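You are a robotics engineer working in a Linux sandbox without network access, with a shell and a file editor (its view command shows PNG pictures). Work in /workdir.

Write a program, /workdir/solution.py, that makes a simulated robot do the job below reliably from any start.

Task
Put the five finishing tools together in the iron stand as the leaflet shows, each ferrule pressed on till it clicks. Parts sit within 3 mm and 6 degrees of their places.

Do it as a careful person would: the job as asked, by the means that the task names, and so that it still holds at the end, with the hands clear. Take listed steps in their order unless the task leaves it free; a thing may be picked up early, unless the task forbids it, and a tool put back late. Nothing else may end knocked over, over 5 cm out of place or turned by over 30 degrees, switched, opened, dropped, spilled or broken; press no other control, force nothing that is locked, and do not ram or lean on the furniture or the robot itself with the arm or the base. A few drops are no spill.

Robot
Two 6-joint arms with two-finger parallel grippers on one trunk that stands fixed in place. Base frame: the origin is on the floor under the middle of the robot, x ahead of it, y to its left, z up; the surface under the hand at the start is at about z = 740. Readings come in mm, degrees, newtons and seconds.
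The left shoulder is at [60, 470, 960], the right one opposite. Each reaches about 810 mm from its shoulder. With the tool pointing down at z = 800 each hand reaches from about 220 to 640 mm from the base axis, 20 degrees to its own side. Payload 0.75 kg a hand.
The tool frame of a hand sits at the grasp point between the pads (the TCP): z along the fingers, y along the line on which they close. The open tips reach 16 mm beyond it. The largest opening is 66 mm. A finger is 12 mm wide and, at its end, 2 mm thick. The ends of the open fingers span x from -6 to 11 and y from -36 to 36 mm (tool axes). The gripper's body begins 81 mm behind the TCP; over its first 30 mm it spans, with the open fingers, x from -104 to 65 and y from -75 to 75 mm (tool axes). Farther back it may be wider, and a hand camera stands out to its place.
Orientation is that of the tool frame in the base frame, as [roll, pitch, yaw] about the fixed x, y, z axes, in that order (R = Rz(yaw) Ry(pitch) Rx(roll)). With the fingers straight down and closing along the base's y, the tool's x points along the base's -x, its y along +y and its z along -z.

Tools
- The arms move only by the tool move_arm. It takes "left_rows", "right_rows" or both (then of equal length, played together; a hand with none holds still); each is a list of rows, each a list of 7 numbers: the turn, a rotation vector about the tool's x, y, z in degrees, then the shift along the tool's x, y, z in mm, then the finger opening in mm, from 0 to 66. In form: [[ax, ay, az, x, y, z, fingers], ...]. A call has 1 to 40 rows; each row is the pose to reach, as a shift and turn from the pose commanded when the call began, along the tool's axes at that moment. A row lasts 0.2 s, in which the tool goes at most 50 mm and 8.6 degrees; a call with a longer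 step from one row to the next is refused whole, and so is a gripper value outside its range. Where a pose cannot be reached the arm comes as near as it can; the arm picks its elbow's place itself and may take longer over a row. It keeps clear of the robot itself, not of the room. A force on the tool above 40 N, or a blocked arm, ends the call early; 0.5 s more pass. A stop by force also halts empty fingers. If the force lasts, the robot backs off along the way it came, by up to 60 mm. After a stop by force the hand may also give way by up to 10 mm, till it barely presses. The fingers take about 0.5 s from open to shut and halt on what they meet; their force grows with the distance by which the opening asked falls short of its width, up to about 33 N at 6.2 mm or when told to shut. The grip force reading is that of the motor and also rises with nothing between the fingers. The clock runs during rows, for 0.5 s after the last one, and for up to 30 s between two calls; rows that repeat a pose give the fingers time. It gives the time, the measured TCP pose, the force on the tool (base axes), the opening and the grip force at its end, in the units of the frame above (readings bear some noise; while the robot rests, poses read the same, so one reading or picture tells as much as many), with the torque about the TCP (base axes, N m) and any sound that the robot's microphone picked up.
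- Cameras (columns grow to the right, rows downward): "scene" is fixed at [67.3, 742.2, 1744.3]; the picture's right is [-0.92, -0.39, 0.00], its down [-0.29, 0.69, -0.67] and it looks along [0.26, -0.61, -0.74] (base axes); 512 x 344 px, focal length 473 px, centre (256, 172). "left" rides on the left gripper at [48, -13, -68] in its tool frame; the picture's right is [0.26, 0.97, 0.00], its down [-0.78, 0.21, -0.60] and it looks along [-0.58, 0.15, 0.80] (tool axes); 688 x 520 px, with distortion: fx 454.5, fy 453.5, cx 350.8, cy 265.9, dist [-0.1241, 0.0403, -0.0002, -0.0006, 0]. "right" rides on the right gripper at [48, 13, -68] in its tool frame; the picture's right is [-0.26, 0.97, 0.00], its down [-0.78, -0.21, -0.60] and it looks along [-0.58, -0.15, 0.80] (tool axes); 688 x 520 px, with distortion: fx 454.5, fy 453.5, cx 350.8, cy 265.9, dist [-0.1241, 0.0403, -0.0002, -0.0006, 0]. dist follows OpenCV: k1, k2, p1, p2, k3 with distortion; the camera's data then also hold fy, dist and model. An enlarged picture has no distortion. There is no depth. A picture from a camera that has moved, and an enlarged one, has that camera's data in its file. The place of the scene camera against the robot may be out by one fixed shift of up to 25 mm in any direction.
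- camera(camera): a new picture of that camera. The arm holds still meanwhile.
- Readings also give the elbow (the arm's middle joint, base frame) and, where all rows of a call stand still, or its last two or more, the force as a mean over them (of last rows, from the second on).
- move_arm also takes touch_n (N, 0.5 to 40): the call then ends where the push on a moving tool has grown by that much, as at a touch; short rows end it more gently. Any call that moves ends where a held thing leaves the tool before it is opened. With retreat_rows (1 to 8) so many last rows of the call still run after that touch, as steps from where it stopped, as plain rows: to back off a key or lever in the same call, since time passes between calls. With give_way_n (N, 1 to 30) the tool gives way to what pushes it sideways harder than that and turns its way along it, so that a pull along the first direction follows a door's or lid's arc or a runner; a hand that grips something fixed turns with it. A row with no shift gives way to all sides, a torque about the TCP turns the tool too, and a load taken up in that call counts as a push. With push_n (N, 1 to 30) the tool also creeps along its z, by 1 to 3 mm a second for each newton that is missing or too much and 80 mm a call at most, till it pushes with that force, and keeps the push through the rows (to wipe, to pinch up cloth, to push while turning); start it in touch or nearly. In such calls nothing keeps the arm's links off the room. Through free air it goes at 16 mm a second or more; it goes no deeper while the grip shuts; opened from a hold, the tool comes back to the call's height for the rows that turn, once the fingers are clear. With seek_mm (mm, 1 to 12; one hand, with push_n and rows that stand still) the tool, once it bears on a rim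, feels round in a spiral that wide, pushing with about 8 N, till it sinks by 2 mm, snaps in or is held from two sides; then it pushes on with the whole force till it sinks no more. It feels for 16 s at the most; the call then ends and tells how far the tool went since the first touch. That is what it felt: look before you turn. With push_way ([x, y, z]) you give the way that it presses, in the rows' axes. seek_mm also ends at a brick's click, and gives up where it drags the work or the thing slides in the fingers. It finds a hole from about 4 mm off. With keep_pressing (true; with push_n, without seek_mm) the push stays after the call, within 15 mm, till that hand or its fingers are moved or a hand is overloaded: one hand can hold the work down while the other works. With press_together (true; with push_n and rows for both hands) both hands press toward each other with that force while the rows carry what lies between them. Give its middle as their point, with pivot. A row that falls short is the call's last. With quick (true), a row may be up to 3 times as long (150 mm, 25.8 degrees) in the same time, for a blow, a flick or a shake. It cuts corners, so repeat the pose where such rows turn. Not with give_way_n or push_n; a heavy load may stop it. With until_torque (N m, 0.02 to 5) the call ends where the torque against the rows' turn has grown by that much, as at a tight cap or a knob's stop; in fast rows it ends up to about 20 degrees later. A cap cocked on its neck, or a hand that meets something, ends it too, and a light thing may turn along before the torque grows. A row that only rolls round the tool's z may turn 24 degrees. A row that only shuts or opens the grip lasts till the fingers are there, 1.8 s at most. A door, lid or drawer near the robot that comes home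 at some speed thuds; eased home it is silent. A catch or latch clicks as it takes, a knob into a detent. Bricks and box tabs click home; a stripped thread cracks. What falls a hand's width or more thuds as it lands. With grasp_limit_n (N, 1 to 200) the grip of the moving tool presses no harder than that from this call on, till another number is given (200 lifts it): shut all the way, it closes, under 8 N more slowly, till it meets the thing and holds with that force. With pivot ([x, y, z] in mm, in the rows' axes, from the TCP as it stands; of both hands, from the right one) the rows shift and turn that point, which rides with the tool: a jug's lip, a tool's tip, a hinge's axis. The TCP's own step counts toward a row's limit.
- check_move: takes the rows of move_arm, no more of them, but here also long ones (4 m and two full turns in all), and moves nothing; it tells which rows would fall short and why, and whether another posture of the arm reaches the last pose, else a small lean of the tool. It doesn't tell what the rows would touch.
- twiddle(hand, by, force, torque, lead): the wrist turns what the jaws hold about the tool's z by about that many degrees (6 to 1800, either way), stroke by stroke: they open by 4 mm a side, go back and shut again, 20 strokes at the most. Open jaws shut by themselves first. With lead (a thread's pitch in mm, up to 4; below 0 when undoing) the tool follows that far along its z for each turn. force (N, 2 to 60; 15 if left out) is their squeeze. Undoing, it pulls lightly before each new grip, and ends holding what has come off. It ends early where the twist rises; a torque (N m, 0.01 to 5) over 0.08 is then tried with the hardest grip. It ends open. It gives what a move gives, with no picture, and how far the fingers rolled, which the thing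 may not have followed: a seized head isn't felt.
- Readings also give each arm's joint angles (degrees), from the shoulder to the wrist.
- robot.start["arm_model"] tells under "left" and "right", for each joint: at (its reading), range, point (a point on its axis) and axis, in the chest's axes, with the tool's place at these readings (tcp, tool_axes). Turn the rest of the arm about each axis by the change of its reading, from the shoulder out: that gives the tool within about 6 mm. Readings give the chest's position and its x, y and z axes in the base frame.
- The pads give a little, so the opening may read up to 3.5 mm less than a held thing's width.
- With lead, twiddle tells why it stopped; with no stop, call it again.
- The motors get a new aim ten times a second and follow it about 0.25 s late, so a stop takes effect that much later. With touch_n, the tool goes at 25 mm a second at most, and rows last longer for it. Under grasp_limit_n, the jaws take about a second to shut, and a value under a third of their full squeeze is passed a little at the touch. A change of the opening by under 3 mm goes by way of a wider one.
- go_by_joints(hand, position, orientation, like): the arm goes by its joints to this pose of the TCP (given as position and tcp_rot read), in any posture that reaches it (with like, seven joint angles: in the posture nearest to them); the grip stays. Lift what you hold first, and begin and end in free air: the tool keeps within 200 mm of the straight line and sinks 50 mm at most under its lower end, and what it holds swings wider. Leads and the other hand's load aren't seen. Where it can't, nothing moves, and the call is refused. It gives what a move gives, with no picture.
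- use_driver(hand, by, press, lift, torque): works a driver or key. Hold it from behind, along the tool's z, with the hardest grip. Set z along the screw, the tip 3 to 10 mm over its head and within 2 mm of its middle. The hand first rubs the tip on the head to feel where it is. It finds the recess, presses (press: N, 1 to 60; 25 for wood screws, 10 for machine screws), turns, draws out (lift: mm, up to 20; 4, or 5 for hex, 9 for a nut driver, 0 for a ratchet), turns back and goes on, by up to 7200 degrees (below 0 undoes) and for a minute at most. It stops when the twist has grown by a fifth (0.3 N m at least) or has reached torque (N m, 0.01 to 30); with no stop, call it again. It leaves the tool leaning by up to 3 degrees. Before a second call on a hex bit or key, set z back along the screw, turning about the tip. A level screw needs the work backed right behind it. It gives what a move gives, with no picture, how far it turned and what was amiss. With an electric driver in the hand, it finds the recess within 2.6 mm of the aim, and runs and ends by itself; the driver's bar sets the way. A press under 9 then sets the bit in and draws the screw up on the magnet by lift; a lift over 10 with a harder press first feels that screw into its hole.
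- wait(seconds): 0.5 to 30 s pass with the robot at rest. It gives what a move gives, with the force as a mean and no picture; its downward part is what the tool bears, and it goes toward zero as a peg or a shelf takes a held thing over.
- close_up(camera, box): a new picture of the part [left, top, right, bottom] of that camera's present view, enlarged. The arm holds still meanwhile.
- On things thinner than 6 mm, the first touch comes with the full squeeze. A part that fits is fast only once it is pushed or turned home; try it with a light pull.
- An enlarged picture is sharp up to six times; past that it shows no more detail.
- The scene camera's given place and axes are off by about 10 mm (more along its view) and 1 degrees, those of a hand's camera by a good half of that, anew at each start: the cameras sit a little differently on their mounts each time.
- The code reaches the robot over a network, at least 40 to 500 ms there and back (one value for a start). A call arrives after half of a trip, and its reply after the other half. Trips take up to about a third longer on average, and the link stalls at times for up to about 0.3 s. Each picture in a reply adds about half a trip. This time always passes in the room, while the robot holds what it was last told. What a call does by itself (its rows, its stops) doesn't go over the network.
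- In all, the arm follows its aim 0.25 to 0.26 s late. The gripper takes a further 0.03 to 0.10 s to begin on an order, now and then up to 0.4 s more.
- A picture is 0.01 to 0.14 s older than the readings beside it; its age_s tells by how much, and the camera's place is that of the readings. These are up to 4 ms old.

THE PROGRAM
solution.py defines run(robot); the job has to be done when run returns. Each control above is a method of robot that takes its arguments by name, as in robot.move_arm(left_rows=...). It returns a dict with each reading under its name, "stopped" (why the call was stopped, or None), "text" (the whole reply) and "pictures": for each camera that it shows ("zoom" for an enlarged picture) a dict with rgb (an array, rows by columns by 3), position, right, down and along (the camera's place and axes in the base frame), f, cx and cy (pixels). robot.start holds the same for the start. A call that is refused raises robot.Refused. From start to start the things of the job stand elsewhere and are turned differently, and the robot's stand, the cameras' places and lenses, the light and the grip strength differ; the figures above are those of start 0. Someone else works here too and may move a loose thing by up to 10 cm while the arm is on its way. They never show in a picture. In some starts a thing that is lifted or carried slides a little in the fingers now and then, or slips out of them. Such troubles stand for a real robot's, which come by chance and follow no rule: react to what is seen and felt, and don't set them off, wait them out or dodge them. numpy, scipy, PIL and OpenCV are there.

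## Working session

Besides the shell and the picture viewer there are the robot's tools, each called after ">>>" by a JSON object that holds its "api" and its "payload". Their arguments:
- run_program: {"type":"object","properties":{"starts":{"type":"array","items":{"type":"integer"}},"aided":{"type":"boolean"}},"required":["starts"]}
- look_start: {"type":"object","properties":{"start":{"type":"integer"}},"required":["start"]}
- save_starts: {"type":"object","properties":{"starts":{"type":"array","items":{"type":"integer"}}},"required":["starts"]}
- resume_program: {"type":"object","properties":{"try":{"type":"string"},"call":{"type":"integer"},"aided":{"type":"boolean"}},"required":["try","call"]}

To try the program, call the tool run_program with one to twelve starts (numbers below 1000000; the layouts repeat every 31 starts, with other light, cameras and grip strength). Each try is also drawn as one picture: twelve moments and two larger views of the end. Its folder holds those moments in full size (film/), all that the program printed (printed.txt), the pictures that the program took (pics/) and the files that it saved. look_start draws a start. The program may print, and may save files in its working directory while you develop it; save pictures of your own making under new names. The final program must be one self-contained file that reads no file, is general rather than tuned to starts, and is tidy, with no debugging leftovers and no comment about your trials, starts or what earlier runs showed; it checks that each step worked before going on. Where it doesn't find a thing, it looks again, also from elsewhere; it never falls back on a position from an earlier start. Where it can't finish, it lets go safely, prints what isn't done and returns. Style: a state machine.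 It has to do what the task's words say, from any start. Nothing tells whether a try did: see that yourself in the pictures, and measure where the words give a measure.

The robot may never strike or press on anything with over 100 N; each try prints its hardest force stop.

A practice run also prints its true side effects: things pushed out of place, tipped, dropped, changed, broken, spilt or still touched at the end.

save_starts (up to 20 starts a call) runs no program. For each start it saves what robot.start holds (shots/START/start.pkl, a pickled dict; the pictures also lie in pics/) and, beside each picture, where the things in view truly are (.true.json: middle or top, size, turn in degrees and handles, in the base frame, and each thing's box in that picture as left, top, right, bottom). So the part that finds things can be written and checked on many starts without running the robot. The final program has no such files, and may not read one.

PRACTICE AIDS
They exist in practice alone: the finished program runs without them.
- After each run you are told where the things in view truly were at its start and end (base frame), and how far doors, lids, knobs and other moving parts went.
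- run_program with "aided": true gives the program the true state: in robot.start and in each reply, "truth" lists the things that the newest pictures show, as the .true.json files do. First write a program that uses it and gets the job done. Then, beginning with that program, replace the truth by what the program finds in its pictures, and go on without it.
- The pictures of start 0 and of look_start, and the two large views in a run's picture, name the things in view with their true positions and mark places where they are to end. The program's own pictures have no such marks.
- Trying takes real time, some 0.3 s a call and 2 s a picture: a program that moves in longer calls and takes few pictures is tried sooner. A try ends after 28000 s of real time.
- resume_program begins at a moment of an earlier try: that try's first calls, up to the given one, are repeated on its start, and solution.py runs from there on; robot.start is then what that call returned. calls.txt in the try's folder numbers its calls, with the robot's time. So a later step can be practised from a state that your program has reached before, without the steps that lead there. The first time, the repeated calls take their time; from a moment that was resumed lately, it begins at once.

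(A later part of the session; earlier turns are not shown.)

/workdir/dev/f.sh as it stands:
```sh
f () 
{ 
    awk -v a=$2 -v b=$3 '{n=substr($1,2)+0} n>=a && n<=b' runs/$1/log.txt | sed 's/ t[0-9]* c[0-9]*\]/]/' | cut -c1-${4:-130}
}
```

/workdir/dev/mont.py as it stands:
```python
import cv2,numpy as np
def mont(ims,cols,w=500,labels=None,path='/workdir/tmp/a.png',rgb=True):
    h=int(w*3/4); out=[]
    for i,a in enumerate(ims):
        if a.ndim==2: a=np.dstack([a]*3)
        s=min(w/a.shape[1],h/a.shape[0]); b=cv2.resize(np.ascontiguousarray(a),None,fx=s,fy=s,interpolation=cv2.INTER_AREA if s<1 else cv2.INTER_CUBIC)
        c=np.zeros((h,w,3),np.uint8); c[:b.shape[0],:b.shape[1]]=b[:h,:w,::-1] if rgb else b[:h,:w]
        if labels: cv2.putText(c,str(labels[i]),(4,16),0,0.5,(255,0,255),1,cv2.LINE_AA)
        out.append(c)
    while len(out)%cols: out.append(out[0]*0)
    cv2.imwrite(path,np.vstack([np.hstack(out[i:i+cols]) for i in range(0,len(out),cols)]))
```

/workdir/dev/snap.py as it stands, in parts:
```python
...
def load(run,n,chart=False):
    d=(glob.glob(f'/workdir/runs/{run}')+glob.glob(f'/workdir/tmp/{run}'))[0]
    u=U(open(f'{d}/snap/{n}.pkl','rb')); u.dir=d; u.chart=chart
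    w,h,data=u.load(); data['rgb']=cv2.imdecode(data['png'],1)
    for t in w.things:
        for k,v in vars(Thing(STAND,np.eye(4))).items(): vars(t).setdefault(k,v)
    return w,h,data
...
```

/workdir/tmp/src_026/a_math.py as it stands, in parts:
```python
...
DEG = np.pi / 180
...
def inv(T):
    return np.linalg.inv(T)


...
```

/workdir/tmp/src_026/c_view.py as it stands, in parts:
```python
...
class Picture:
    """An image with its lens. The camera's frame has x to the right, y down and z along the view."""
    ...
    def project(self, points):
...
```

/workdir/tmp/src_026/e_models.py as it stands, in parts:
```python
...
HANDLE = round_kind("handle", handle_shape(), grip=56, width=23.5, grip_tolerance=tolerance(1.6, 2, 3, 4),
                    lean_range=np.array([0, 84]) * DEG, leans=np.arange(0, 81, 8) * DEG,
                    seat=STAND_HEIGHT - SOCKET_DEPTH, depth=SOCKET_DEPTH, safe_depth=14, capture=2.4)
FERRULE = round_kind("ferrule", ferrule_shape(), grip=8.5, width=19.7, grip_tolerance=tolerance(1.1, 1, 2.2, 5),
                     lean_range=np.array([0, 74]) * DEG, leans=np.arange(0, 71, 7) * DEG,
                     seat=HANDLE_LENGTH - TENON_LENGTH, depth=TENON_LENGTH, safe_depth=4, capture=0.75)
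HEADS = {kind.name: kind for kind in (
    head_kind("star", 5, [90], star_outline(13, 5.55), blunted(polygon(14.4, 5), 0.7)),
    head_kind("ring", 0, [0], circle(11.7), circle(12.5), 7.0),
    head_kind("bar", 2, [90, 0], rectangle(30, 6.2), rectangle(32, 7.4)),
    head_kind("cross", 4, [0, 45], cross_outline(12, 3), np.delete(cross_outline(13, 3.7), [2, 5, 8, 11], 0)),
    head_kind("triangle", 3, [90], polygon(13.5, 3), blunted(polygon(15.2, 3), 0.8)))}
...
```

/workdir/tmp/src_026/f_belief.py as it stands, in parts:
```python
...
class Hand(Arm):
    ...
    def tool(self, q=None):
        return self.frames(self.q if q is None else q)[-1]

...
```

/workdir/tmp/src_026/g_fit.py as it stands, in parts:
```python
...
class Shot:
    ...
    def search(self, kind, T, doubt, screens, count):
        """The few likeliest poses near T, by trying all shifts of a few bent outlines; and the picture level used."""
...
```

```bash
cd /workdir; cat dev/lib.py; cat dev/devlog.py
```

```text
import glob,pickle,sys
for _f in sorted(glob.glob('/workdir/src/*.py')):
    exec(compile(open(_f).read(),_f,'exec'))
np.set_printoptions(precision=2,suppress=True,linewidth=200,sign=' ',floatmode='fixed')
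DOWN=spin(1,np.pi)
def toolpose(side,p,tilt,az=0,roll=0):
    d=np.array(p)-SHOULDERS[side]
    return spin(2,heading(d)+az*DEG,p)@spin(1,np.pi-tilt*DEG)@spin(2,roll*DEG)
# ---- development logger ----
import pickle as _pk, time as _tm, traceback as _tb, os as _os, resource as _rs
cv2.setNumThreads(1)
np.set_printoptions(precision=1,suppress=True,linewidth=200,floatmode='fixed')
_LOG=[None]; _N=[0,0,0.0]; _U=np.array([1,1,1,DEG,DEG,DEG]); _T0=[0]; _F=[None]; _CAP=float(open("/workdir/tmp/CAP").read())*60; _CALLS=3200
class _Out(BaseException): pass
def _log(*a):
    if _LOG[0] is None: _LOG[0]=open('log.txt','w')
    print(f'[{_N[0]} t{_N[2]:.0f} c{_tm.process_time():.0f}]',*a,file=_LOG[0],flush=True)
class _P(_pk.Pickler):
    def persistent_id(s,o):
        if isinstance(o,Kind) and o.name!='fingers': return ('kind',o.name)
        if isinstance(o,type) and o.__module__==__name__: return ('class',o.__name__)
        if isinstance(o,Chart): return ('chart',0)
        if isinstance(o,Picture): return ('lens',0)
        if isinstance(o,_Spy): return ('robot',0)
class _Spy:
    def __init__(s,r): s.r=r; s.start=r.start; s.Refused=r.Refused; _T0[0]=_now()
    def __getattr__(s,n):
        def f(**k):
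            _N[0]+=1
            if _N[0]>_CALLS or _now()-_T0[0]>_CAP or _os.path.exists('/workdir/tmp/STOP'): raise _Out()
            try: r=getattr(s.r,n)(**k)
            except s.Refused as e: _log('REFUSED',n,str(e)[:200]); raise
            _N[2]=r.get('time',_N[2]); _F[0]=r
            if r.get('stopped'): _log('STOPPED',str(r['stopped'])[:150])
            if 'heard' in r['text']: _log('HEARD',r['text'][r['text'].index('heard'):].split('\n')[0][:80])
            return r
        return f
def _wrap(cls,name,before=None,after=None):
    old=getattr(cls,name)
    def new(s,*a,**k):
        if before: before(s,*a,**k)
        try: r=old(s,*a,**k)
        except Mishap as e:
            if not hasattr(e,'told'): e.told=1; _log('MISHAP',name,e)
            raise
        if after: after(s,r,*a,**k)
        return r
    new.__name__=name; setattr(cls,name,new)
def _snap(w,hand,data):
    _N[1]+=1; _os.makedirs('snap',exist_ok=True); w._before={t:t.pose for t in w.things}
    d={k:v for k,v in data.items() if k!='rgb'}; d['png']=cv2.imencode('.png',np.ascontiguousarray(data['rgb']))[1]
    with open(f'snap/{_N[1]}.pkl','wb') as f: _P(f).dump((w,hand,d))
    if getattr(w,'_chart',None)!=id(w.chart):
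        w._chart=id(w.chart); np.savez_compressed('chart.npz',clutter=w.chart.clutter,wall=w.chart.wall.astype(np.float16))
def _short(t): return (t.colour or t.kind.name)[:4]+('*' if t.holder else '^' if t.fitted else '')
def _dig(w,sh,hand,data):
    _log(f' pic{_N[1]}','wide' if sh.picture.dist.any() else 'zoom',hand.side[0],' '.join(f'{_short(t)}:'+(f'{f.agreement:.2f}/{norm((t.pose-w._before[t])[:3,3]):.1f}' if f else 'x%d'%t.misses) for t,f in sh.fits.items() if f or t.misses or t.holder))
    del w._before
_wrap(World,'digest',_snap,_dig)
_wrap(World,'forget',lambda w,t:_log('  forget',t.name,t.middle))
_wrap(Belief,'add',lambda b,t,c:isinstance(t,Thing) and _log('  new',t.name,t.middle,f'tilt {np.arccos(np.clip(t.pose[2,2],-1,1))/DEG:.0f}'))
_wrap(World,'identify',None,lambda w,r,sh,h:_log('  ident',h.name,h.middle,h.close_looks,'|',' '.join(f'{v:.1f}' for v in h.likeness.values())))
def _part(j): return j.part.name+str(j.part.middle) if j.part else ''
for _n in 'begin survey find_stand search choose weigh_up relay fit doubt_stand seat release check mend review recover finish'.split():
    _wrap(Job,_n,lambda j,_n=_n:_log(_n.upper(),j.slot and slot_name(*j.slot) if _n in('fit','mend') else [slot_name(*s) for s in j.missing()] if _n=='search' else f'depth {j.depth():.1f}' if _n in('seat','release') else ''))
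def _g(g): return f'lean {np.arccos(-g[2,2])/DEG:.0f}{"f" if g[2,0]>0 else ""} cant {np.arcsin(g[2,1])/DEG:.0f}'
_wrap(Job,'pick_up',lambda j:_log('PICK',_part(j),j.pick.hand.side,f'cost {j.pick.cost:.1f} w{j.pick.width:.0f}',_g(j.pick.grasp),'slot' if j.slot else 'FETCH'))
_wrap(Job,'shove',lambda j:_log('SHOVE',_part(j),j.pick.hand.side,f'cost {j.pick.cost:.1f}',j.pick.stroke,'->',apply(j.pick.result,j.part.kind.shape.middle)))
_wrap(Job,'choose_turn',None,lambda j,r:_log(f'  turn cost {r:.1f}',_g(inv(j.hand.load.local)),'pinch at',apply(inv(j.hand.load.local),PINCH)))
def _off(j,s):
    o=inv(j.planned_place(*s))@j.fitted[s].pose; f=s[0].fold
    return f'{o[:3,3]} tilt {np.arccos(min(o[2,2],1))/DEG:.1f}'+(f' yaw {wrap(heading(o[:2,0]),2*np.pi/f)/DEG:.1f}' if f else '')
_wrap(Job,'fault',None,lambda j,r,s:_log('  fault',slot_name(*s),r,_off(j,s)))
_wrap(Worker,'steer',lambda j,*a:setattr(j,'_n',_N[0]),lambda j,r,T,p,w,n:n>4 and _log('  steer',f'{excess(w@j.miss(T,p)):.1f}',_N[0]-j._n,j.miss(T,p)/_U))
_wrap(Worker,'press',None,lambda j,r,T,s,t:_log(f'  press {s:.1f} went {r:.1f}',j.miss(T,j.hand.load.local[:3,3])/_U,'F',np.array(_F[0][j.hand.side+'_ft_force'])))
_wrap(Worker,'travel',None,lambda j,r,q,*a:abs(j.hand.q-q).max()>2*DEG and _log('  travel miss',(j.hand.q-q)/DEG,q/DEG))
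_wrap(Worker,'grip',None,lambda j,r,*a:_log('  width',j.hand.width))
_wrap(Worker,'set_down',lambda j,T:_log('  set down',T[:3,3]))
_J=[None]; _NU=[None]
def _nudge(h,r,change,free=True):
    j=_J[0]
    if not free and h.load and j.turn is not None and change[1] and not change[[0,2,3,4,5]].any() and sys._getframe(2).f_code.co_name=='enter':
        _log('  dip' if change[1]>0 else '  lift',(j.part.pose-j.goal())[:3,3]-j.part.kind.depth*UP)
    if _NU[0] is None: _NU[0]=open('nudges.txt','w')
    print(_N[0],h.side[0],int(free),*np.round(np.r_[h._q0,change,h.q-h._q0,h.trim]/DEG,3),file=_NU[0],flush=True)
import sys
_wrap(Arm,'nudge',lambda h,*a:setattr(h,'_q0',h.q),_nudge)
def run(robot):
    try: _J[0]=Job(_Spy(robot)); _J[0].run()
    except _Out: _log('CAPPED')
    except Exception: _log('CRASH',_tb.format_exc())
    _log('END',f'real {(_now()-_T0[0])/60:.0f} min, rss {_rs.getrusage(0).ru_maxrss/1000:.0f} MB')
```

```bash
cd /workdir; cat > tmp/q1.py <<'E'
import sys,re,glob,collections
sys.path.insert(0,'/workdir/dev')
from snap import *
w,h,d=load('026_start20',34)
h.lens=Picture(d)
for kind in (HANDLE,FERRULE,HEADS['star']):
  for fl in (0,1):
    print(kind.name,fl,[ (int(round(l/DEG)),tuple(h.lens.project(inv(kind.grasps[i,fl,0]@h.mount)[:3,3]).round().astype(int).tolist())) for i,l in enumerate(kind.leans)])
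# stats
S=collections.defaultdict(list)
for f in sorted(glob.glob('runs/02[456]_start*/log.txt')):
    g=None;cur=None
    for line in open(f):
        m=re.search(r'turn cost (\S+) lean (\d+)(f?) cant',line)
        if m: g=(int(m[2]),m[3])
        m=re.search(r'\] FIT .* tool.s (\w+)',line)
        if m and cur is None: cur=[m[1],g,0,f]
        if '  dip ' in line and cur: cur[2]+=1
        if ('] SEAT' in line or 'MISHAP' in line) and cur:
            k=cur[0] if cur[0] in('handle','ferrule') else 'head'
            S[(k,cur[1][1],cur[1][0]//8*8 if k!='head' else cur[1][0]//14*14)].append(cur[2]); cur=None
for k in sorted(S): print(k,len(S[k]),f'{np.mean(S[k]):.2f}',sorted(S[k])[-6:])
E
OMP_NUM_THREADS=1 python tmp/q1.py
```

```text
handle 0 [(0, (348, 130)), (8, (354, 107)), (16, (361, 84)), (24, (368, 61)), (32, (376, 38)), (40, (384, 16)), (48, (393, -6)), (56, (402, -26)), (64, (411, -45)), (72, (420, -62)), (80, (430, -75))]
handle 1 [(0, (348, 130)), (8, (342, 154)), (16, (336, 177)), (24, (330, 200)), (32, (325, 223)), (40, (320, 246)), (48, (316, 268)), (56, (312, 291)), (64, (308, 314)), (72, (304, 336)), (80, (301, 359))]
ferrule 0 [(0, (348, 203)), (7, (349, 199)), (14, (350, 196)), (21, (351, 192)), (28, (352, 190)), (35, (353, 187)), (42, (354, 185)), (49, (355, 184)), (56, (356, 183)), (63, (357, 183)), (70, (357, 183))]
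ferrule 1 [(0, (348, 203)), (7, (346, 207)), (14, (345, 211)), (21, (344, 215)), (28, (343, 220)), (35, (342, 224)), (42, (341, 229)), (49, (341, 233)), (56, (340, 237)), (63, (339, 241)), (70, (339, 245))]
star 0 [(63, (379, 86)), (70, (382, 83)), (77, (385, 82)), (84, (387, 84)), (91, (389, 88))]
star 1 [(63, (323, 277)), (70, (321, 289)), (77, (320, 300)), (84, (319, 311)), (91, (318, 321))]
('ferrule', '', 24) 1 1.00 [1]
('ferrule', '', 40) 2 1.00 [1, 1]
('ferrule', '', 48) 2 1.00 [1, 1]
('ferrule', 'f', 0) 11 1.09 [1, 1, 1, 1, 1, 2]
('ferrule', 'f', 8) 72 1.15 [2, 2, 2, 2, 3, 3]
('ferrule', 'f', 16) 38 1.13 [1, 2, 2, 2, 2, 2]
('ferrule', 'f', 24) 25 1.20 [1, 1, 2, 2, 2, 3]
('ferrule', 'f', 32) 10 1.00 [1, 1, 1, 1, 1, 1]
('ferrule', 'f', 40) 4 1.00 [1, 1, 1, 1]
('handle', '', 0) 27 1.07 [1, 1, 1, 1, 2, 2]
('handle', '', 8) 24 1.00 [1, 1, 1, 1, 1, 1]
('handle', '', 16) 38 1.18 [2, 2, 2, 2, 2, 2]
('handle', '', 24) 19 1.21 [1, 1, 1, 2, 2, 3]
('handle', '', 32) 11 1.55 [1, 1, 1, 1, 1, 7]
('handle', '', 40) 7 2.86 [1, 1, 1, 2, 2, 12]
('handle', '', 48) 1 12.00 [12]
('handle', '', 72) 1 0.00 [0]
('handle', 'f', 0) 14 1.21 [1, 1, 1, 2, 2, 2]
('handle', 'f', 8) 6 1.33 [1, 1, 1, 1, 2, 2]
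('handle', 'f', 16) 1 1.00 [1]
('handle', 'f', 24) 5 1.00 [1, 1, 1, 1, 1]
('handle', 'f', 32) 8 1.12 [1, 1, 1, 1, 1, 2]
('handle', 'f', 40) 6 2.00 [1, 1, 1, 1, 1, 7]
('handle', 'f', 48) 2 1.00 [1, 1]
('handle', 'f', 56) 1 1.00 [1]
('head', '', 70) 5 1.00 [1, 1, 1, 1, 1]
('head', '', 84) 10 1.00 [1, 1, 1, 1, 1, 1]
('head', 'f', 56) 94 1.02 [1, 1, 1, 1, 1, 3]
('head', 'f', 70) 39 1.00 [1, 1, 1, 1, 1, 1]
('head', 'f', 84) 1 1.00 [1]
```

```bash
cd /workdir; cat >> tmp/q1.py <<'E'
print()
for f in sorted(glob.glob('runs/02[456]_start*/log.txt')):
    g=None;cur=None
    for line in open(f):
        m=re.search(r'turn cost (\S+) lean (\d+)(f?) cant',line)
        if m: g=(int(m[2]),m[3])
        m=re.search(r'\] FIT .* tool.s (\w+)',line)
        if m and cur is None: cur=[m[1],g,0,f,line[:60]]
        if '  dip ' in line and cur: cur[2]+=1
        if ('] SEAT' in line or 'MISHAP' in line) and cur:
            if cur[2]>2: print(cur)
            cur=None
E
OMP_NUM_THREADS=1 python tmp/q1.py | tail -14
```

```text
('head', '', 84) 10 1.00 [1, 1, 1, 1, 1, 1]
('head', 'f', 56) 94 1.02 [1, 1, 1, 1, 1, 3]
('head', 'f', 70) 39 1.00 [1, 1, 1, 1, 1, 1]
('head', 'f', 84) 1 1.00 [1]

['ring', (66, 'f'), 3, 'runs/024_start32/log.txt', "[543 t810 c141] FIT the yellow tool's ring\n"]
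['handle', (35, ''), 7, 'runs/024_start58/log.txt', "[255 t393 c68] FIT the white tool's handle\n"]
['ferrule', (13, 'f'), 3, 'runs/025_start5/log.txt', "[398 t675 c103] FIT the white tool's ferrule\n"]
['handle', (26, ''), 3, 'runs/025_start64/log.txt', "[236 t406 c112] FIT the white tool's handle\n"]
['ferrule', (15, 'f'), 3, 'runs/025_start89/log.txt', "[378 t622 c107] FIT the green tool's ferrule\n"]
['ferrule', (27, 'f'), 3, 'runs/026_start13/log.txt', "[447 t846 c218] FIT the white tool's ferrule\n"]
['handle', (42, ''), 12, 'runs/026_start20/log.txt', "[84 t209 c85] FIT the red tool's handle\n"]
['handle', (48, ''), 12, 'runs/026_start20/log.txt', "[214 t360 c101] FIT the red tool's handle\n"]
['handle', (42, 'f'), 7, 'runs/026_start40/log.txt', "[251 t501 c142] FIT the white tool's handle\n"]
```

```bash
cd /workdir; . dev/f.sh; f 026_start40 245 310 150; f 026_start94 112 130 170;  f 026_start94 450 470 170; f 026_start94 610 630 170; f 026_start15 578 596 170
```

```text
[246]   steer 0.6 3 [ 0.3  0.2  1.2 -0.2  1.2 -0.9]
[248]   width 22.3
[250] WEIGH_UP 
[251]  pic62 wide r stan:0.59/0.0 whit*:0.55/6.1 ferr:0.78/0.0
[251]   turn cost 0.2 lean 42f cant 3 pinch at [ 0.1 -1.9 54.6]
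[251] FIT the white tool's handle
[254]  pic63 wide r stan:0.80/0.0 blue^:0.73/0.7 whit*:0.52/0.8 tria:0.85/0.2 bar:0.63/0.5 star:0.78/0.1 cros:0.68/0.5 ferr:0.84/0.1
[257]  pic64 wide r stan:0.74/0.0 blue^:0.69/0.1 whit*:0.53/0.2 tria:0.84/0.1 bar:0.79/0.2 star:0.77/0.0 ferr:0.86/0.0
[258]   steer 0.6 1 [ 0.8  0.1  0.1 -0.3 -0.2  0.7]
[259]   dip [-1.1  0.5 -0.4]
[260]   press 3.5 went 0.7 [ 0.7 -1.6  1.1  0.1 -0.1  0.0] F [-1.1 -2.4  1.2]
[261]   lift [-1.8  2.5  1.0]
[262]  pic65 wide r stan:0.73/0.0 blue^:0.72/0.1 whit*:0.48/1.6 tria:0.87/0.0 bar:0.73/0.1 star:0.80/0.0 ferr:0.83/0.0
[265]   steer 0.9 3 [-1.4 -0.2 -0.8  0.1  0.2  0.4]
[266]   dip [ 0.2  0.2 -0.2]
[267]   press 3.5 went -0.0 [-0.6 -0.3  0.1  0.6  0.1 -0.2] F [6.9 3.0 0.7]
[268]   lift [-0.0  1.2  2.0]
[269]  pic66 wide r stan:0.71/0.1 blue^:0.76/0.0 whit*:0.50/0.8 tria:0.85/0.0 bar:0.71/0.1 star:0.79/0.0 ferr:0.84/0.0
[271]   steer 0.6 2 [ 0.4 -0.2 -1.1  0.6  0.1 -0.4]
[272]   dip [-0.6 -0.7  0.3]
[273]   press 3.5 went 0.3 [ 0.1 -1.7  0.0  1.1  0.3 -0.7] F [4.4 0.8 1.2]
[274]   lift [-0.7  2.1  2.1]
[275]  pic67 wide r stan:0.72/0.1 blue^:0.69/0.0 whit*:0.45/1.7 tria:0.87/0.0 bar:0.76/0.0 star:0.79/0.0 ferr:0.85/0.0
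[279]   steer 0.7 4 [-1.1 -0.4 -0.9  0.2  0.1  0.2]
[280]   dip [2.0 1.8 0.3]
[281]   press 3.5 went 0.4 [ 0.5 -0.7  0.1  0.9  0.2 -0.5] F [-6.4 -5.7  2.1]
[282]   lift [1.8 2.5 0.3]
[283]  pic68 wide r stan:0.68/0.0 blue^:0.72/0.0 whit*:0.42/1.1 tria:0.84/0.0 bar:0.71/0.0 star:0.81/0.0 ferr:0.74/0.0
[285]   steer 0.9 2 [ 1.0  0.6  0.2  0.5 -0.5 -0.8]
[286]   dip [ 0.7 -0.9 -0.0]
[287]   press 3.5 went 0.1 [ 0.5 -1.8  0.1  0.8 -0.1 -1.6] F [ 0.9 -1.0  1.7]
[288]   lift [0.6 1.7 1.2]
[289]  pic69 wide r stan:0.68/0.0 blue^:0.74/0.0 whit*:0.41/0.4 tria:0.87/0.0 bar:0.74/0.0 star:0.81/0.0
[289]   steer 1.0 0 [-0.5 -0.3  1.8  1.2  0.3 -1.7]
[290]   dip [ 0.5  2.1 -0.4]
[291]   press 3.5 went 0.4 [ 1.0 -3.2  0.8  1.3  0.7 -1.8] F [4.7 1.4 2.2]
[292]   lift [-0.1  6.1  1.1]
[293]  pic70 wide r stan:0.69/0.0 blue^:0.70/0.0 whit*:0.69/20.1 tria:0.87/0.0 bar:0.74/0.0 star:0.79/0.0 ferr:0.80/0.0
[297]   steer 0.9 4 [ 0.7 -0.7 -0.1  1.7 -0.3 -1.3]
[298]   dip [-0.6 -0.5 -1.9]
[299]   press 3.5 went 3.2 [-1.7 -1.1  5.1  1.9  0.8 -1.7] F [ 8.3  3.2 -1.9]
[299] SEAT depth 5.1
[300]   press 5.0 went 4.3 [  0.0  -0.1 -14.5   0.4  -0.2  -1.9] F [-13.7  -4.4   3.4]
[301]   press 5.0 went 5.3 [ 0.0 -0.1 -9.3  0.2 -0.1 -2.0] F [-10.2  -4.1   4.4]
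[302]   press 5.0 went 6.2 [-0.0  0.1 -3.1  0.3 -0.3 -2.0] F [-16.2  -7.6   4.1]
[303]   press 5.0 went 2.4 [-0.2 -0.9 -0.6 -0.1 -0.2 -1.9] F [-14.9  -7.0   7.3]
[304]   press 3.1 went -0.1 [-0.9 -0.7 -0.7  0.1  0.1 -2.2] F [-2.9 -2.8  1.3]
[305] RELEASE depth 22.7
[310] CHECK 
[117]   steer 1.4 10 [ 0.7  0.4 -1.1  0.4 -0.0  0.0]
[119]   width 4.4
[121] STOPPED stopped in row 7 (right hand): the held thing left the tool; the commanded pose is now the measured one
[123] MISHAP pick_up the move was stopped
[123] RECOVER 
[123]   forget triangle [ 558.5 -220.5  785.5]
[129]  pic50 wide r stan:0.73/0.0 bar:0.62/0.6 ring:0.78/0.4 ferr:0.83/0.1
[129]   new triangle [ 555.2 -217.1  750.4] tilt 88
[129] CHOOSE 
[129] SEARCH ["the white tool's triangle"]
[450] CHECK 
[451]  pic112 wide l stan:0.85/0.1 gree^:0.62/0.3 blue^:0.70/0.1 star:0.78/0.1 ferr:0.65/0.0 ferr^:0.85/0.6
[452]  pic113 zoom l stan:0.82/0.1 yell^:0.91/0.0 blue^:0.78/0.3 ferr^:0.92/0.3
[452]   fault the green tool's ferrule None [-0.8  0.1  0.2] tilt 0.1
[452] CHOOSE 
[452] PICK ferrule[574.2 107.1 746.7] left cost 3.0 w20 lean 10f cant 0 slot
[456]  pic114 wide l stan:0.83/0.1 blue^:0.90/0.1 whit^:0.87/0.5 ferr:x1
[456]   new ferrule [568.6 163.6 746.8] tilt 0
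[457]   forget ferrule [574.2 107.1 746.7]
[457]  pic115 zoom l stan:0.87/0.0 ferr:0.83/0.2 ferr:x2
[457] MISHAP grip the part is not to be seen
[457] RECOVER 
[461]  pic116 wide l stan:0.61/0.0 blue^:0.79/0.1 cros:0.71/0.1 ferr:0.66/0.1 bar:x1
[461] CHOOSE 
[461] PICK ferrule[ 357.8 -234.3  746.7] right cost 2.0 w20 lean 42f cant 0 slot
[464]  pic117 wide r ferr:0.83/0.0 bar:x1
[466]  pic118 wide r ferr:0.85/0.0 bar:x1
[468]   steer 0.5 1 [ 0.2 -0.3 -0.5  0.8  0.9 -1.9]
[470]   width 18.0
[611] CHECK 
[612]  pic147 wide r stan:0.79/0.2 yell^:0.64/1.3 star^:0.71/0.2 ring^:0.78/0.5 ferr^:0.91/0.0 ferr^:0.84/0.1 ferr^:0.67/0.1 ferr^:0.67/0.0
[613]  pic148 zoom r gree^:0.84/0.1 yell^:0.84/1.4 star^:0.68/0.0 ring^:0.75/0.3 ferr^:0.85/0.0 ferr^:0.75/0.1 ferr^:0.61/0.8
[613]   fault the yellow tool's ring None [-1.8 -0.8 -0.4] tilt 0.1
[613] CHOOSE 
[613] PICK bar[ 289.9 -194.4  749.7] right cost 12.1 w13 lean 91 cant 0 slot
[615]  pic149 wide r bar:x1
[616]  pic150 zoom r bar:x1
[616] MISHAP grip the part is not to be seen
[616] RECOVER 
[620]   forget bar [ 289.9 -194.4  749.7]
[620]  pic151 wide r bar:x2
[620] CHOOSE 
[620] SEARCH ["the green tool's bar"]
[622]  pic152 wide r tria:0.78/0.1
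[622]   new star [ 297.6 -200.1  748.9] tilt 79
[623]  pic153 zoom r tria:0.69/0.3
[623]   ident triangle [ 552.7 -218.6  750.7] 2 | 4.8 4.1 2.9 4.6 8.8
[624]  pic154 zoom r star:0.50/1.3
[624]   ident bar [ 295.2 -197.8  748.9] 1 | 2.1 2.1 3.8 2.3 2.3
[624] CHOOSE 
[624] PICK bar[ 295.2 -197.8  748.9] right cost 3.0 w13 lean 66f cant 0 slot
[626]  pic155 wide r bar:0.79/1.5
[627]  pic156 zoom r bar:0.69/0.1
[627]   ident bar [ 295.6 -197.7  747.5] 2 | 3.5 1.2 7.7 1.4 3.9
[629]  pic157 wide r bar:0.73/0.2
[579] CHECK 
[580]  pic133 wide r stan:0.66/1.3 whit^:0.83/0.2 blue^:0.78/0.1 bar^:0.79/0.3 cros^:0.71/0.5 ferr^:0.88/0.8 ferr^:0.87/0.1 ferr^:0.94/0.0
[581]  pic134 zoom r stan:0.64/0.9 yell^:0.97/0.0 blue^:0.80/0.1 bar^:0.84/0.1 cros^:0.74/0.3 ferr^:0.93/0.1 ferr^:0.83/0.0
[581]   fault the blue tool's cross None [-1.6  0.1 -0.3] tilt 0.3 yaw -1.2
[581] CHOOSE 
[581] PICK triangle[ 659.4 -164.6  749.7] right cost 12.4 w13 lean 119f cant -0 slot
[583]  pic135 wide r 
[584]  pic136 zoom r 
[584] MISHAP grip the part is not to be seen
[584] RECOVER 
[588]  pic137 wide r tria:0.85/1.3
[588] CHOOSE 
[588] PICK triangle[ 663.6 -165.0  749.8] right cost 11.7 w13 lean 126 cant 0 slot
[590]  pic138 wide r tria:0.78/0.3
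[591]  pic139 zoom r tria:0.73/0.2
[591]   ident triangle [ 663.7 -165.0  749.7] 3 | 6.9 5.8 3.9 6.2 13.7
[593]  pic140 wide r tria:0.76/0.1
```

```bash
cd /workdir; OMP_NUM_THREADS=1 python dev/snap.py 026_start40 62 64 69 70
```

```text
(no output)
```

View /workdir/tmp/a.png

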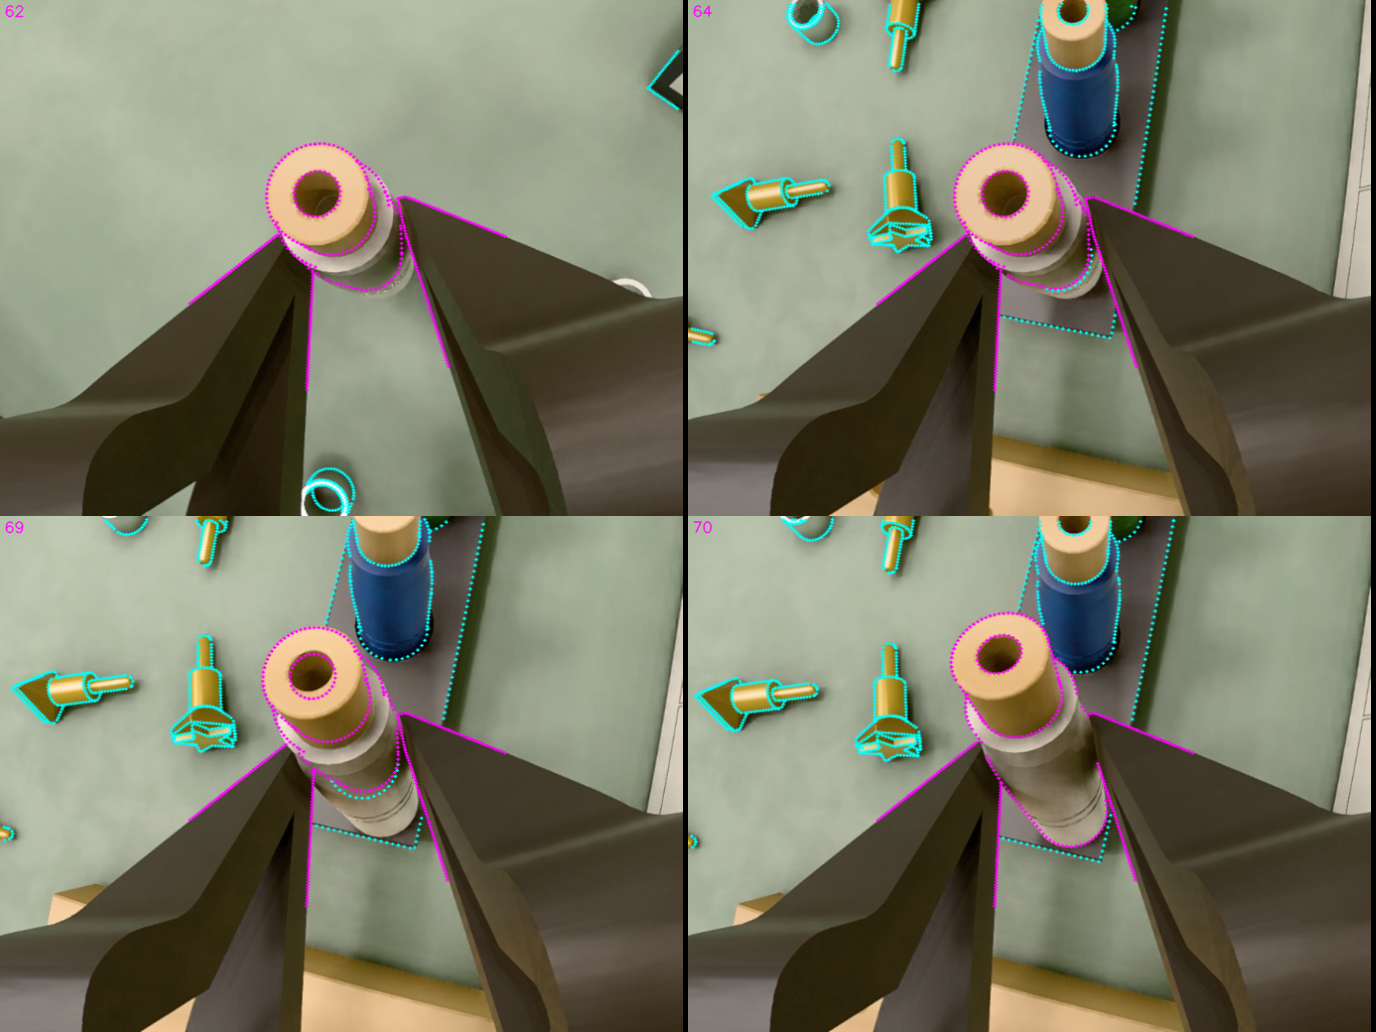

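```bash
cd /workdir; cat src/f_belief.py src/g_fit.py
```

```text
# ---------------------------------------------------------------------------------------------------------------------
# The belief: where hands, cameras and things truly are, kept in one Kalman filter
# ---------------------------------------------------------------------------------------------------------------------

def spread(shift, turn):
    """The covariance of a nudge, from its standard deviations in mm and in degrees."""
    return np.diag(np.r_[np.broadcast_to(shift, 3), np.broadcast_to(turn, 3) * DEG] ** 2)


def transport(lever):
    """Turns a nudge about one point into the same nudge about the point that lies so far off."""
    A = np.eye(6)
    A[:3, 3:] = np.cross(lever, np.eye(3))
    return A


def in_axes(R):
    return np.kron(np.eye(2), R)


class Belief:
    def __init__(self):
        self.P = np.zeros((0, 0))
        self.members = []

    def add(self, member, covariance):
        member.block = slice(len(self.P), len(self.P) + len(covariance))
        self.P = np.pad(self.P, (0, len(covariance)))
        self.P[member.block, member.block] = covariance
        self.members.append(member)

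    def remove(self, member):
        self.P = np.delete(np.delete(self.P, member.block, 0), member.block, 1)
        self.members.remove(member)
        start = 0
        for other in self.members:
            other.block = slice(start, start + other.block.stop - other.block.start)
            start = other.block.stop

    def loosen(self, member, covariance):
        self.P[member.block, member.block] += covariance

    def reset(self, member, covariance):
        self.P[member.block] = self.P[:, member.block] = 0
        self.loosen(member, covariance)

    def rows(self, member, J):
        H = np.zeros((len(J), len(self.P)))
        H[:, member.block] = J if member in self.members else 0
        return H

    def update(self, observe, information):
        """An iterated Kalman step. observe() gives what is still unexplained, and its Jacobian."""
        done = np.zeros(len(self.P))
        for _ in range(3):
            rest, H = observe()
            gain = self.P @ H.T @ np.linalg.solve(information @ H @ self.P @ H.T + np.eye(len(H)), information)
            step = gain @ (rest + H @ done) - done
            done += step
            for member in self.members:
                member.correct(step[member.block])
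        self.P -= gain @ H @ self.P
        self.P = (self.P + self.P.T) / 2


class Hand(Arm):
    """An arm with the errors of its readings: joint offsets, local drift, flex, its base and its camera's mount."""

    DRIFT = np.array([0.03, 0.04, 0.05, 0.08, 0.08, 0.08]) * DEG
    DOUBT = np.r_[np.array([1, 1, 1, 3, 3, 3.5]) * DEG, DRIFT, [0.25] * 6, 5, 5, 1.5, 0.6 * DEG, 0.6 * DEG, 0,
                  [6] * 3, [0.6 * DEG] * 3]

    def __init__(self, robot, side, belief):
        super().__init__(robot, side)
        self.belief = belief
        self.offsets, self.drift, self.flex = np.zeros((3, 6))
        self.origin = self.base
        self.lens = Picture(robot.start["pictures"][side])
        self.mount = inv(links(self.base, self.q)[-1]) @ self.lens.given
        self.seen_at = self.q
        self.table_tint = None      # as its camera shows it
        self.finger_views = 0
        self.load = None
        belief.add(self, np.diag(self.DOUBT ** 2))

    @property
    def slipped(self):
        return bool(self.load) and self.width < 1.8

    def correct(self, step):
        self.offsets, self.drift = self.offsets + step[:6], self.drift + step[6:12]
        self.flex = self.flex + step[12:18]
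        self.origin, self.mount = nudged(self.origin, step[18:24]), nudged(self.mount, step[24:])

    def frames(self, q):
        return links(self.origin, q + self.offsets + self.drift + self.flex * sag(q))

    def tool(self, q=None):
        return self.frames(self.q if q is None else q)[-1]

    def joints(self, T):
        """The readings at which the tool truly has a pose."""
        q = joints_for(self.origin, T) - self.offsets - self.drift
        return q - self.flex * sag(q)

    def tool_rows(self, point):
        """How the errors nudge the tool about a point."""
        J = self.motion(point)
        return self.belief.rows(self, np.c_[J, J, J * sag(self.q), transport(point - self.origin[:3, 3]), J * 0])

    def motion(self, point):
        """How each joint nudges the tool about a point."""
        frames = self.frames(self.q)
        return transport(point - frames[-1][:3, 3]) @ jacobian(frames)

    def camera(self):
        return self.tool() @ self.mount

    def camera_rows(self, point):
        J = transport(point - self.camera()[:3, 3]) @ in_axes(self.tool()[:3, :3])
        return self.tool_rows(point) + self.belief.rows(self, np.c_[np.zeros((6, 24)), J])

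    def note_view(self):
        """The drift holds only near the posture in which it was seen."""
        keep = 0.98 * np.exp(-norm(self.q - self.seen_at) / (25 * DEG))
        self.seen_at, self.drift = self.q, self.drift * keep
        rows = slice(self.block.start + 6, self.block.start + 12)
        self.belief.P[rows] *= keep
        self.belief.P[:, rows] *= keep
        fresh = self.DOUBT ** 2 * 0.006 ** 2 * (1 - keep)
        fresh[6:12] = self.DRIFT ** 2 * (1 - keep ** 2)
        self.belief.loosen(self, np.diag(fresh))


class Thing:
    """Something on the table, in the stand or, with a holder, in a hand. Its pose is then in the tool's frame."""

    def __init__(self, kind, T, colour=None):
        self.kind, self.local, self.colour = kind, T, colour
        self.hits = self.misses = 0         # how often pictures showed it, and how often they have not since
        self.likeness = {}                  # the evidence for each motif of a head, or each colour of a handle
        self.close_looks = self.relays = self.troubles = 0
        self.failed_grips = []              # the tool poses at which it could not be taken where it is now
        self.clicked = False
        self.holder = None
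        self.fitted = False
        self.block = slice(0, 0)            # its place in the belief

    @property
    def name(self):
        return f"{self.colour or ''} {self.kind.name}".strip()

    @property
    def certain(self):
        return self.hits > 1 and (self.close_looks > 0 or self.kind.name not in HEADS)

    @property
    def lead(self):
        """By how much more a head looks like its kind than like any other."""
        return max(self.likeness[self.kind] - sorted(self.likeness.values())[-2], 0)

    @property
    def loose(self):
        return not (self.holder or self.fitted or self.kind is STAND)

    @property
    def pose(self):
        return self.holder.tool() @ self.local if self.holder else self.local

    @property
    def middle(self):
        return apply(self.pose, self.kind.shape.middle)

    @property
    def freedom(self):
        """The covariance of how it may give by about a mm."""
        if self.holder:
            lever = transport(self.local[:3, 3] - PINCH)
            return lever @ spread((1, 0.3, 1), (1.5, 3.5, 1.5)) @ lever.T
        if self.fitted:
            return spread((0.3, 0.3, 0.25), (0.15, 0.15, 3))
        if self.kind is STAND:
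            return spread((1, 1, 0.005), (0.002, 0.002, 0.5))
        if abs(self.local[2, 2]) > 0.97:
            return spread((1, 1, 0.01), (0.02, 0.02, 4))
        if self.kind.name not in HEADS:
            return spread((1, 1, 0.03), (0.1, 0.1, 2.5))
        return spread((1, 1, 0.3), (1.5, 1.5, 2.5))

    def correct(self, step):
        axis = self.local[:3, 2]
        idle = axis * (axis @ step[3:]) * (self.kind.fold == 0)       # a round thing's spin cannot be seen
        self.local = nudged(self.local, step - np.r_[0, 0, 0, idle])

    def rows(self, belief):
        """How the errors nudge it."""
        if not self.holder:
            return belief.rows(self, np.eye(6))
        return self.holder.tool_rows(self.pose[:3, 3]) + belief.rows(self, in_axes(self.holder.tool()[:3, :3]))
# ---------------------------------------------------------------------------------------------------------------------
# Laying shapes onto pictures
# ---------------------------------------------------------------------------------------------------------------------

class Shot:
    """A picture from a hand's camera, with the things that may show in it and the blocks that may hide them."""

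    def __init__(self, hand, data, things, blocks):
        self.hand, self.q, self.things, self.blocks = hand, hand.q, things, blocks
        self.picture = Picture(data)
        self.fingers = Thing(Kind("fingers", finger_shape(round(hand.width, 1))), np.eye(4))
        self.fingers.holder = hand
        self.fields, self.fits = {}, {}
        tint = tints(self.picture.rgb)
        first = hand.table_tint is None
        hand.table_tint = table_tint(tint, TABLE_TINT if first else hand.table_tint, 0.1 if first else 0.035)
        tint -= hand.table_tint.astype(np.float32)
        self.paints = paints(tint)
        self.brass = self.painted("yellow") & brassy(tint)

    def settle(self):
        """Takes the camera and the things from the belief as it now is."""
        self.camera = self.hand.camera()
        self.eye, self.to_camera = self.camera[:3, 3], inv(self.camera)
        self.poses = {thing: thing.pose for thing in [self.fingers, *self.things, *self.blocks]}

    def shed(self):
        """Frees the memory that only fitting needs."""
        self.picture, self.fields = Picture(self.picture.data), {}
        return self

    def pixels(self, points):
        return self.picture.project(apply(self.to_camera, points))

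    def in_view(self, points):
        local = apply(self.to_camera, points)
        return (local[..., 2] > 0.6 * norm(local)) & self.picture.inside(self.picture.project(local))

    def may_show(self, thing):
        middle, radius = apply(self.to_camera @ self.poses[thing], thing.kind.shape.middle), thing.kind.shape.radius
        border = -(radius + 15) * self.picture.focal[0] / max(middle[2] - radius, 1)
        return middle[2] + radius > 0.6 * norm(middle) and self.picture.inside(self.picture.project(middle), border)

    def plainly_shows(self, thing):
        corners = apply(thing.pose, thing.kind.shape.corners)
        return self.in_view(corners).all() and self.hidden(corners, self.screens(thing, thing.pose)).mean() < 0.25

    def painted(self, *names):
        return np.isin(self.paints, [PAINTS.index(name) for name in names])

    def shares(self, pixels):
        """How much of each paint there is at some pixels."""
        counts = np.bincount(sample(self.paints, pixels, cv2.INTER_NEAREST), minlength=len(PAINTS))
        return dict(zip(PAINTS, counts / max(len(pixels), 1)))

    def on_level(self, pixels, height):
        """Where the rays through pixels meet a level at a height over the table."""
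        rays = self.picture.rays(pixels) @ self.camera[:3, :3].T
        return self.eye + rays * (TABLE + height - self.eye[2]) / np.minimum(rays[..., 2:], -0.05)

    def scale(self, point):
        """Pixels to the mm."""
        return self.picture.focal[0] / max(apply(self.to_camera, point)[2], 40)

    def screens(self, thing, T):
        """The others that may hide some of a thing at a pose."""
        def cone(shape, place):
            sight = apply(place, shape.middle) - self.eye
            return unit(sight), np.arcsin(min((shape.radius + 4) / norm(sight), 1)) * 1.1

        axis, angle = cone(thing.kind.shape, T)
        cones = {other: cone(other.kind.shape, place) for other, place in self.poses.items() if other is not thing}
        return [other for other, (way, width) in cones.items() if way @ axis > np.cos(min(angle + width, np.pi))]

    def hidden(self, points, screens):
        hidden = np.zeros(len(points), bool)
        for other in screens:
            into = inv(self.poses[other])
            grow = 0.7 if other is self.fingers else 0.3
            hidden |= other.kind.shape.hides(apply(into, self.eye), apply(into, points), grow)
        return hidden

    def outline(self, shape, T, screens, level=0):
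        """The edge points of a shape that show: in the base frame, in the picture, and their normals there."""
        points, pixels, normals = self.picture.halved(level).outline(shape, self.to_camera @ T, 3)
        points = apply(T, points)
        shown = ~self.hidden(points, screens)
        return points[shown], pixels[shown], normals[shown]

    def silhouette(self, thing, grow=0):
        """A mask of the picture where a thing is."""
        mask = np.zeros(self.picture.rgb.shape[:2], np.uint8)
        for piece in [thing.kind.shape.corners] if thing.kind is FERRULE else thing.kind.shape.pieces:
            corners = apply(self.to_camera @ thing.pose, piece)
            if len(corners) == 8:
                corners = np.concatenate([np.linspace(corners, other, 7) for other in corners]).reshape(-1, 3)
            corners = corners[corners[:, 2] > 0.55 * norm(corners)]
            if len(corners) > 2:
                hull = cv2.convexHull(np.round(self.picture.project(corners)).astype(np.int32))
                cv2.fillConvexPoly(mask, hull, 1)
                cv2.polylines(mask, [hull], True, 1, 2 * grow + 1)
        return mask.view(bool)

    def field(self, level):
        if level not in self.fields:
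            self.fields[level] = cv2.GaussianBlur(edge_field(self.picture.halved(level).tone), (0, 0), 0.9)
        return self.fields[level]

    def motion(self, T, points, normals, level=0):
        """How far nudges of a thing at T move its points along directions in the picture."""
        local = apply(self.to_camera, points)
        picture = self.picture.halved(level)
        gradient = np.c_[normals, -(normals * local[:, :2]).sum(1) / local[:, 2]] * picture.focal[0] / local[:, 2:]
        gradient *= 1 + 2 * picture.dist[0] * (local[:, :2] ** 2).sum(1, keepdims=True) / local[:, 2:] ** 2 * 0.7
        gradient = gradient @ self.camera[:3, :3].T
        return np.c_[gradient, np.cross(points - T[:3, 3], gradient)]

    def roughly(self, shape, T):
        """How well a shape lies on the picture's edges, at the best of some shifts by a few mm."""
        level = int(np.clip(np.log2(self.scale(T[:3, 3]) / 0.65), 0, 3))
        _, pixels, normals = self.picture.halved(level).outline(shape, self.to_camera @ T, 2.5, exact=False)
        shifts = np.array(list(itertools.product(range(-4, 5), repeat=2)))
        field = sample(self.field(level), pixels + shifts[:, None])
        return (field * doubled(normals)).sum((1, 2)).max() / (len(pixels) + 8)

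    def misfit(self, shape, T, instead=None):
        """The share of a shape's area in which the picture shows brass beyond it or no brass in it."""
        thing = Thing(Kind("trial", shape), T)
        own = self.silhouette(thing)
        near = cv2.dilate(own.view(np.uint8), np.ones((int(7 * self.scale(T[:3, 3])),) * 2)).view(bool)
        for other in set(self.screens(thing, T)) - {instead}:
            near &= ~self.silhouette(other, 1)
        wrong = np.where(own, self.painted("table"), self.painted("yellow")) & near
        return cv2.erode(wrong.view(np.uint8), np.ones((2, 2))).sum() / max((own & near).sum(), 1)

    def search(self, kind, T, doubt, screens, count):
        """The few likeliest poses near T, by trying all shifts of a few bent outlines; and the picture level used."""
        shape = kind.shape
        points, pixels, normals = self.outline(shape, T, screens)
        if len(points) < 10:
            return [], 0
        moves = np.stack([self.motion(T, points, normals * 0 + way) for way in np.eye(2)], 1)
        shift = moves.mean(0)
        blur = shift @ doubt @ shift.T
        root = np.linalg.cholesky(doubt)
        _, sizes, modes = np.linalg.svd(np.einsum("px,pxn->pn", normals, moves - shift) @ root, full_matrices=False)
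        sizes /= np.sqrt(len(points))
        wide = np.sqrt(np.linalg.eigvalsh(blur)[-1])
        coarsest = np.log2(self.scale(points.mean(0)) * min(shape.radius, 22) / 14)
        level = int(np.clip(min(np.log2(max(wide / 4, sizes[0])), coarsest), 0, 3))
        if max(wide, sizes[0]) < 1.2 * 2 ** level:
            return [T], level

        reach = int(min(3 * wide / 2 ** level, 90)) + 2
        field = np.pad(self.field(level), ((reach, reach), (reach, reach), (0, 0)))
        offsets = np.stack(np.meshgrid(*[np.arange(-reach, reach + 1)] * 2), -1) * 2 ** level
        penalty = 0.008 * (offsets @ np.linalg.inv(blur + np.eye(2)) * offsets).sum(-1)
        some = slice(None, None, len(points) // 90 + 1)
        local, ways = apply(inv(T), points[some]), doubled(normals[some])
        steps = [min(int(size / 2 ** level / 1.1), most) for size, most in zip(sizes, (6, 2, 1))]
        picture, found = self.picture.halved(level), []
        for amounts in itertools.product(*[np.arange(-k, k + 1) * 2.6 / (k + 0.5) for k in steps]):
            if norm(amounts) < 2.7:
                bend = root @ (np.array(amounts) @ modes[:3])
                bent = nudged(T, bend - doubt @ shift.T @ np.linalg.solve(blur, shift @ bend))
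                spots = picture.project(apply(self.to_camera @ bent, local))
                score = -penalty - 0.008 * norm(amounts) ** 2
                for (x, y), way in zip(np.clip(np.round(spots), 0, picture.size - 1).astype(int), ways / len(ways)):
                    score += field[y:y + 2 * reach + 1, x:x + 2 * reach + 1] @ way
                offset = offsets.reshape(-1, 2)[score.argmax()]
                sight = spots.mean(0) + [[0, 0], offset / 2 ** level]
                swing = pose(turn_onto(*picture.rays(sight)))
                found.append((score.max(), self.camera @ swing @ self.to_camera @ bent))
        return [place for _, place in sorted(found, key=lambda option: -option[0])[:count]], level

    def fit(self, thing, doubt, count=1, pinned=False, instead=None):
        """The best fit of a thing within a doubt about its pose, or None where too little of it would show.
        Pinned, its place in the picture is about right even though the camera's is in doubt."""
        kind, T = thing.kind, thing.pose
        screens = lambda place: [other for other in self.screens(thing, place) if other is not instead]
        sight = unit(thing.middle - self.eye)
        across = np.c_[np.linalg.svd(sight[None])[2][1:], np.zeros((2, 3))] @ transport(thing.middle - T[:3, 3])
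        if pinned:
            doubt = np.linalg.inv(np.linalg.inv(doubt) + across.T @ across / 3.5 ** 2)
        starts, level = self.search(kind, T, doubt, screens(T), count)
        fits = [Fit(self, kind, T, doubt, start, screens(start), level) for start in starts]
        return max((fit for fit in fits if fit.count), key=lambda fit: fit.agreement, default=None)


class Fit:
    """A shape laid onto a picture's edges: its pose, how well the edges agree with it and what they tell."""

    def __init__(self, shot, kind, expected, doubt, T, screens, coarse):
        self.kind, self.expected, self.count, self.agreement = kind, expected, 0, 0.0
        scale = shot.scale(apply(T, kind.shape.middle))
        prior = np.linalg.inv(doubt)
        finer = [(level, blur) for level in range(coarse, -1, -1) for blur in (1.3, 0.9)]
        for level, blur in [(coarse, 2.6), (coarse, 1.8), *finer]:
            blur += 0.05 * scale / 2 ** level
            points, pixels, normals = shot.outline(kind.shape, T, screens, level)
            if len(points) < 8:
                return
            offsets, strengths = shot.picture.halved(level).edge_candidates(pixels, normals, int(2.5 * blur) + 2)
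            best = (np.log(strengths + 1e-3) - offsets ** 2 / (4 * blur ** 2)).argmax(1)
            rest, strength = offsets[np.arange(len(best)), best], strengths[np.arange(len(best)), best]
            weights = np.clip((strength - 1.3) / 3, 0, 1) / (1 + (rest / blur) ** 2 / 2) ** 2
            J = np.c_[shot.motion(T, points, normals, level), np.ones(len(points))]     # last: all edges seem fatter
            if kind.fold == 0:
                J[:, 3:6] -= np.outer(J[:, 3:6] @ T[:3, 2], T[:3, 2])
            weighted = J.T * weights * min(1, 60 / len(points)) / (0.5 * blur) ** 2
            H, g = weighted @ J, weighted @ rest
            share = H[:6, 6] / (H[6, 6] + 1 / 0.35 ** 2)
            H, g = H[:6, :6] - np.outer(share, H[6, :6]), g[:6] - share * g[6]
            step = np.linalg.solve(H + prior, g + prior @ gap(T, expected))
            T = nudged(T, step)
        self.pose, self.count, self.agreement = T, len(points), weights.mean()
        self.shown = len(points) / len(shot.outline(kind.shape, T, [])[0].tolist() or [0])
        self.whole = self.shown * shot.in_view(apply(T, kind.shape.corners)).mean()
        self.shares = shot.shares(pixels - normals * max(1.2 * scale, 2))
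        self.seen = shot.to_camera @ T
        self.beyond = np.linalg.solve(H + 1e-3 * prior, g - H @ step)       # what the edges alone would add
        floor = spread(0.02 + 3e-4 * norm(T[:3, 3] - shot.eye), 0.05)
        self.information = np.linalg.solve(np.eye(6) + H @ floor, H)

    @property
    def telling(self):
        """Whether enough of the shape would show to judge by."""
        return self.count >= 25 and self.shown >= 0.2

    @property
    def good(self):
        return self.telling and self.agreement > (0.5 if self.shown > 0.4 else 0.6)

    def observer(self, hand, thing):
        def observe():
            T = thing.pose
            return gap(T, hand.camera() @ self.seen) + self.beyond, relative_rows(hand, thing)
        return observe

    def surprise(self, hand, thing, slack=0.0):
        """The squared distance of the fit from the belief, in standard deviations."""
        rest, H = self.observer(hand, thing)()
        doubt = H @ hand.belief.P @ H.T + slack
        return rest @ np.linalg.solve(np.eye(6) + self.information @ doubt, self.information @ rest)


def relative_rows(hand, thing):
    """How the errors nudge a thing as seen from a hand's camera."""
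    return thing.rows(hand.belief) - hand.camera_rows(thing.pose[:3, 3])


def relative_doubt(hand, thing):
    H = relative_rows(hand, thing)
    return H @ hand.belief.P @ H.T


def slack_of(thing):
    """A thing's freedom in the base's axes."""
    A = in_axes(thing.holder.tool()[:3, :3]) if thing.holder else np.eye(6)
    return A @ thing.freedom @ A.T
```

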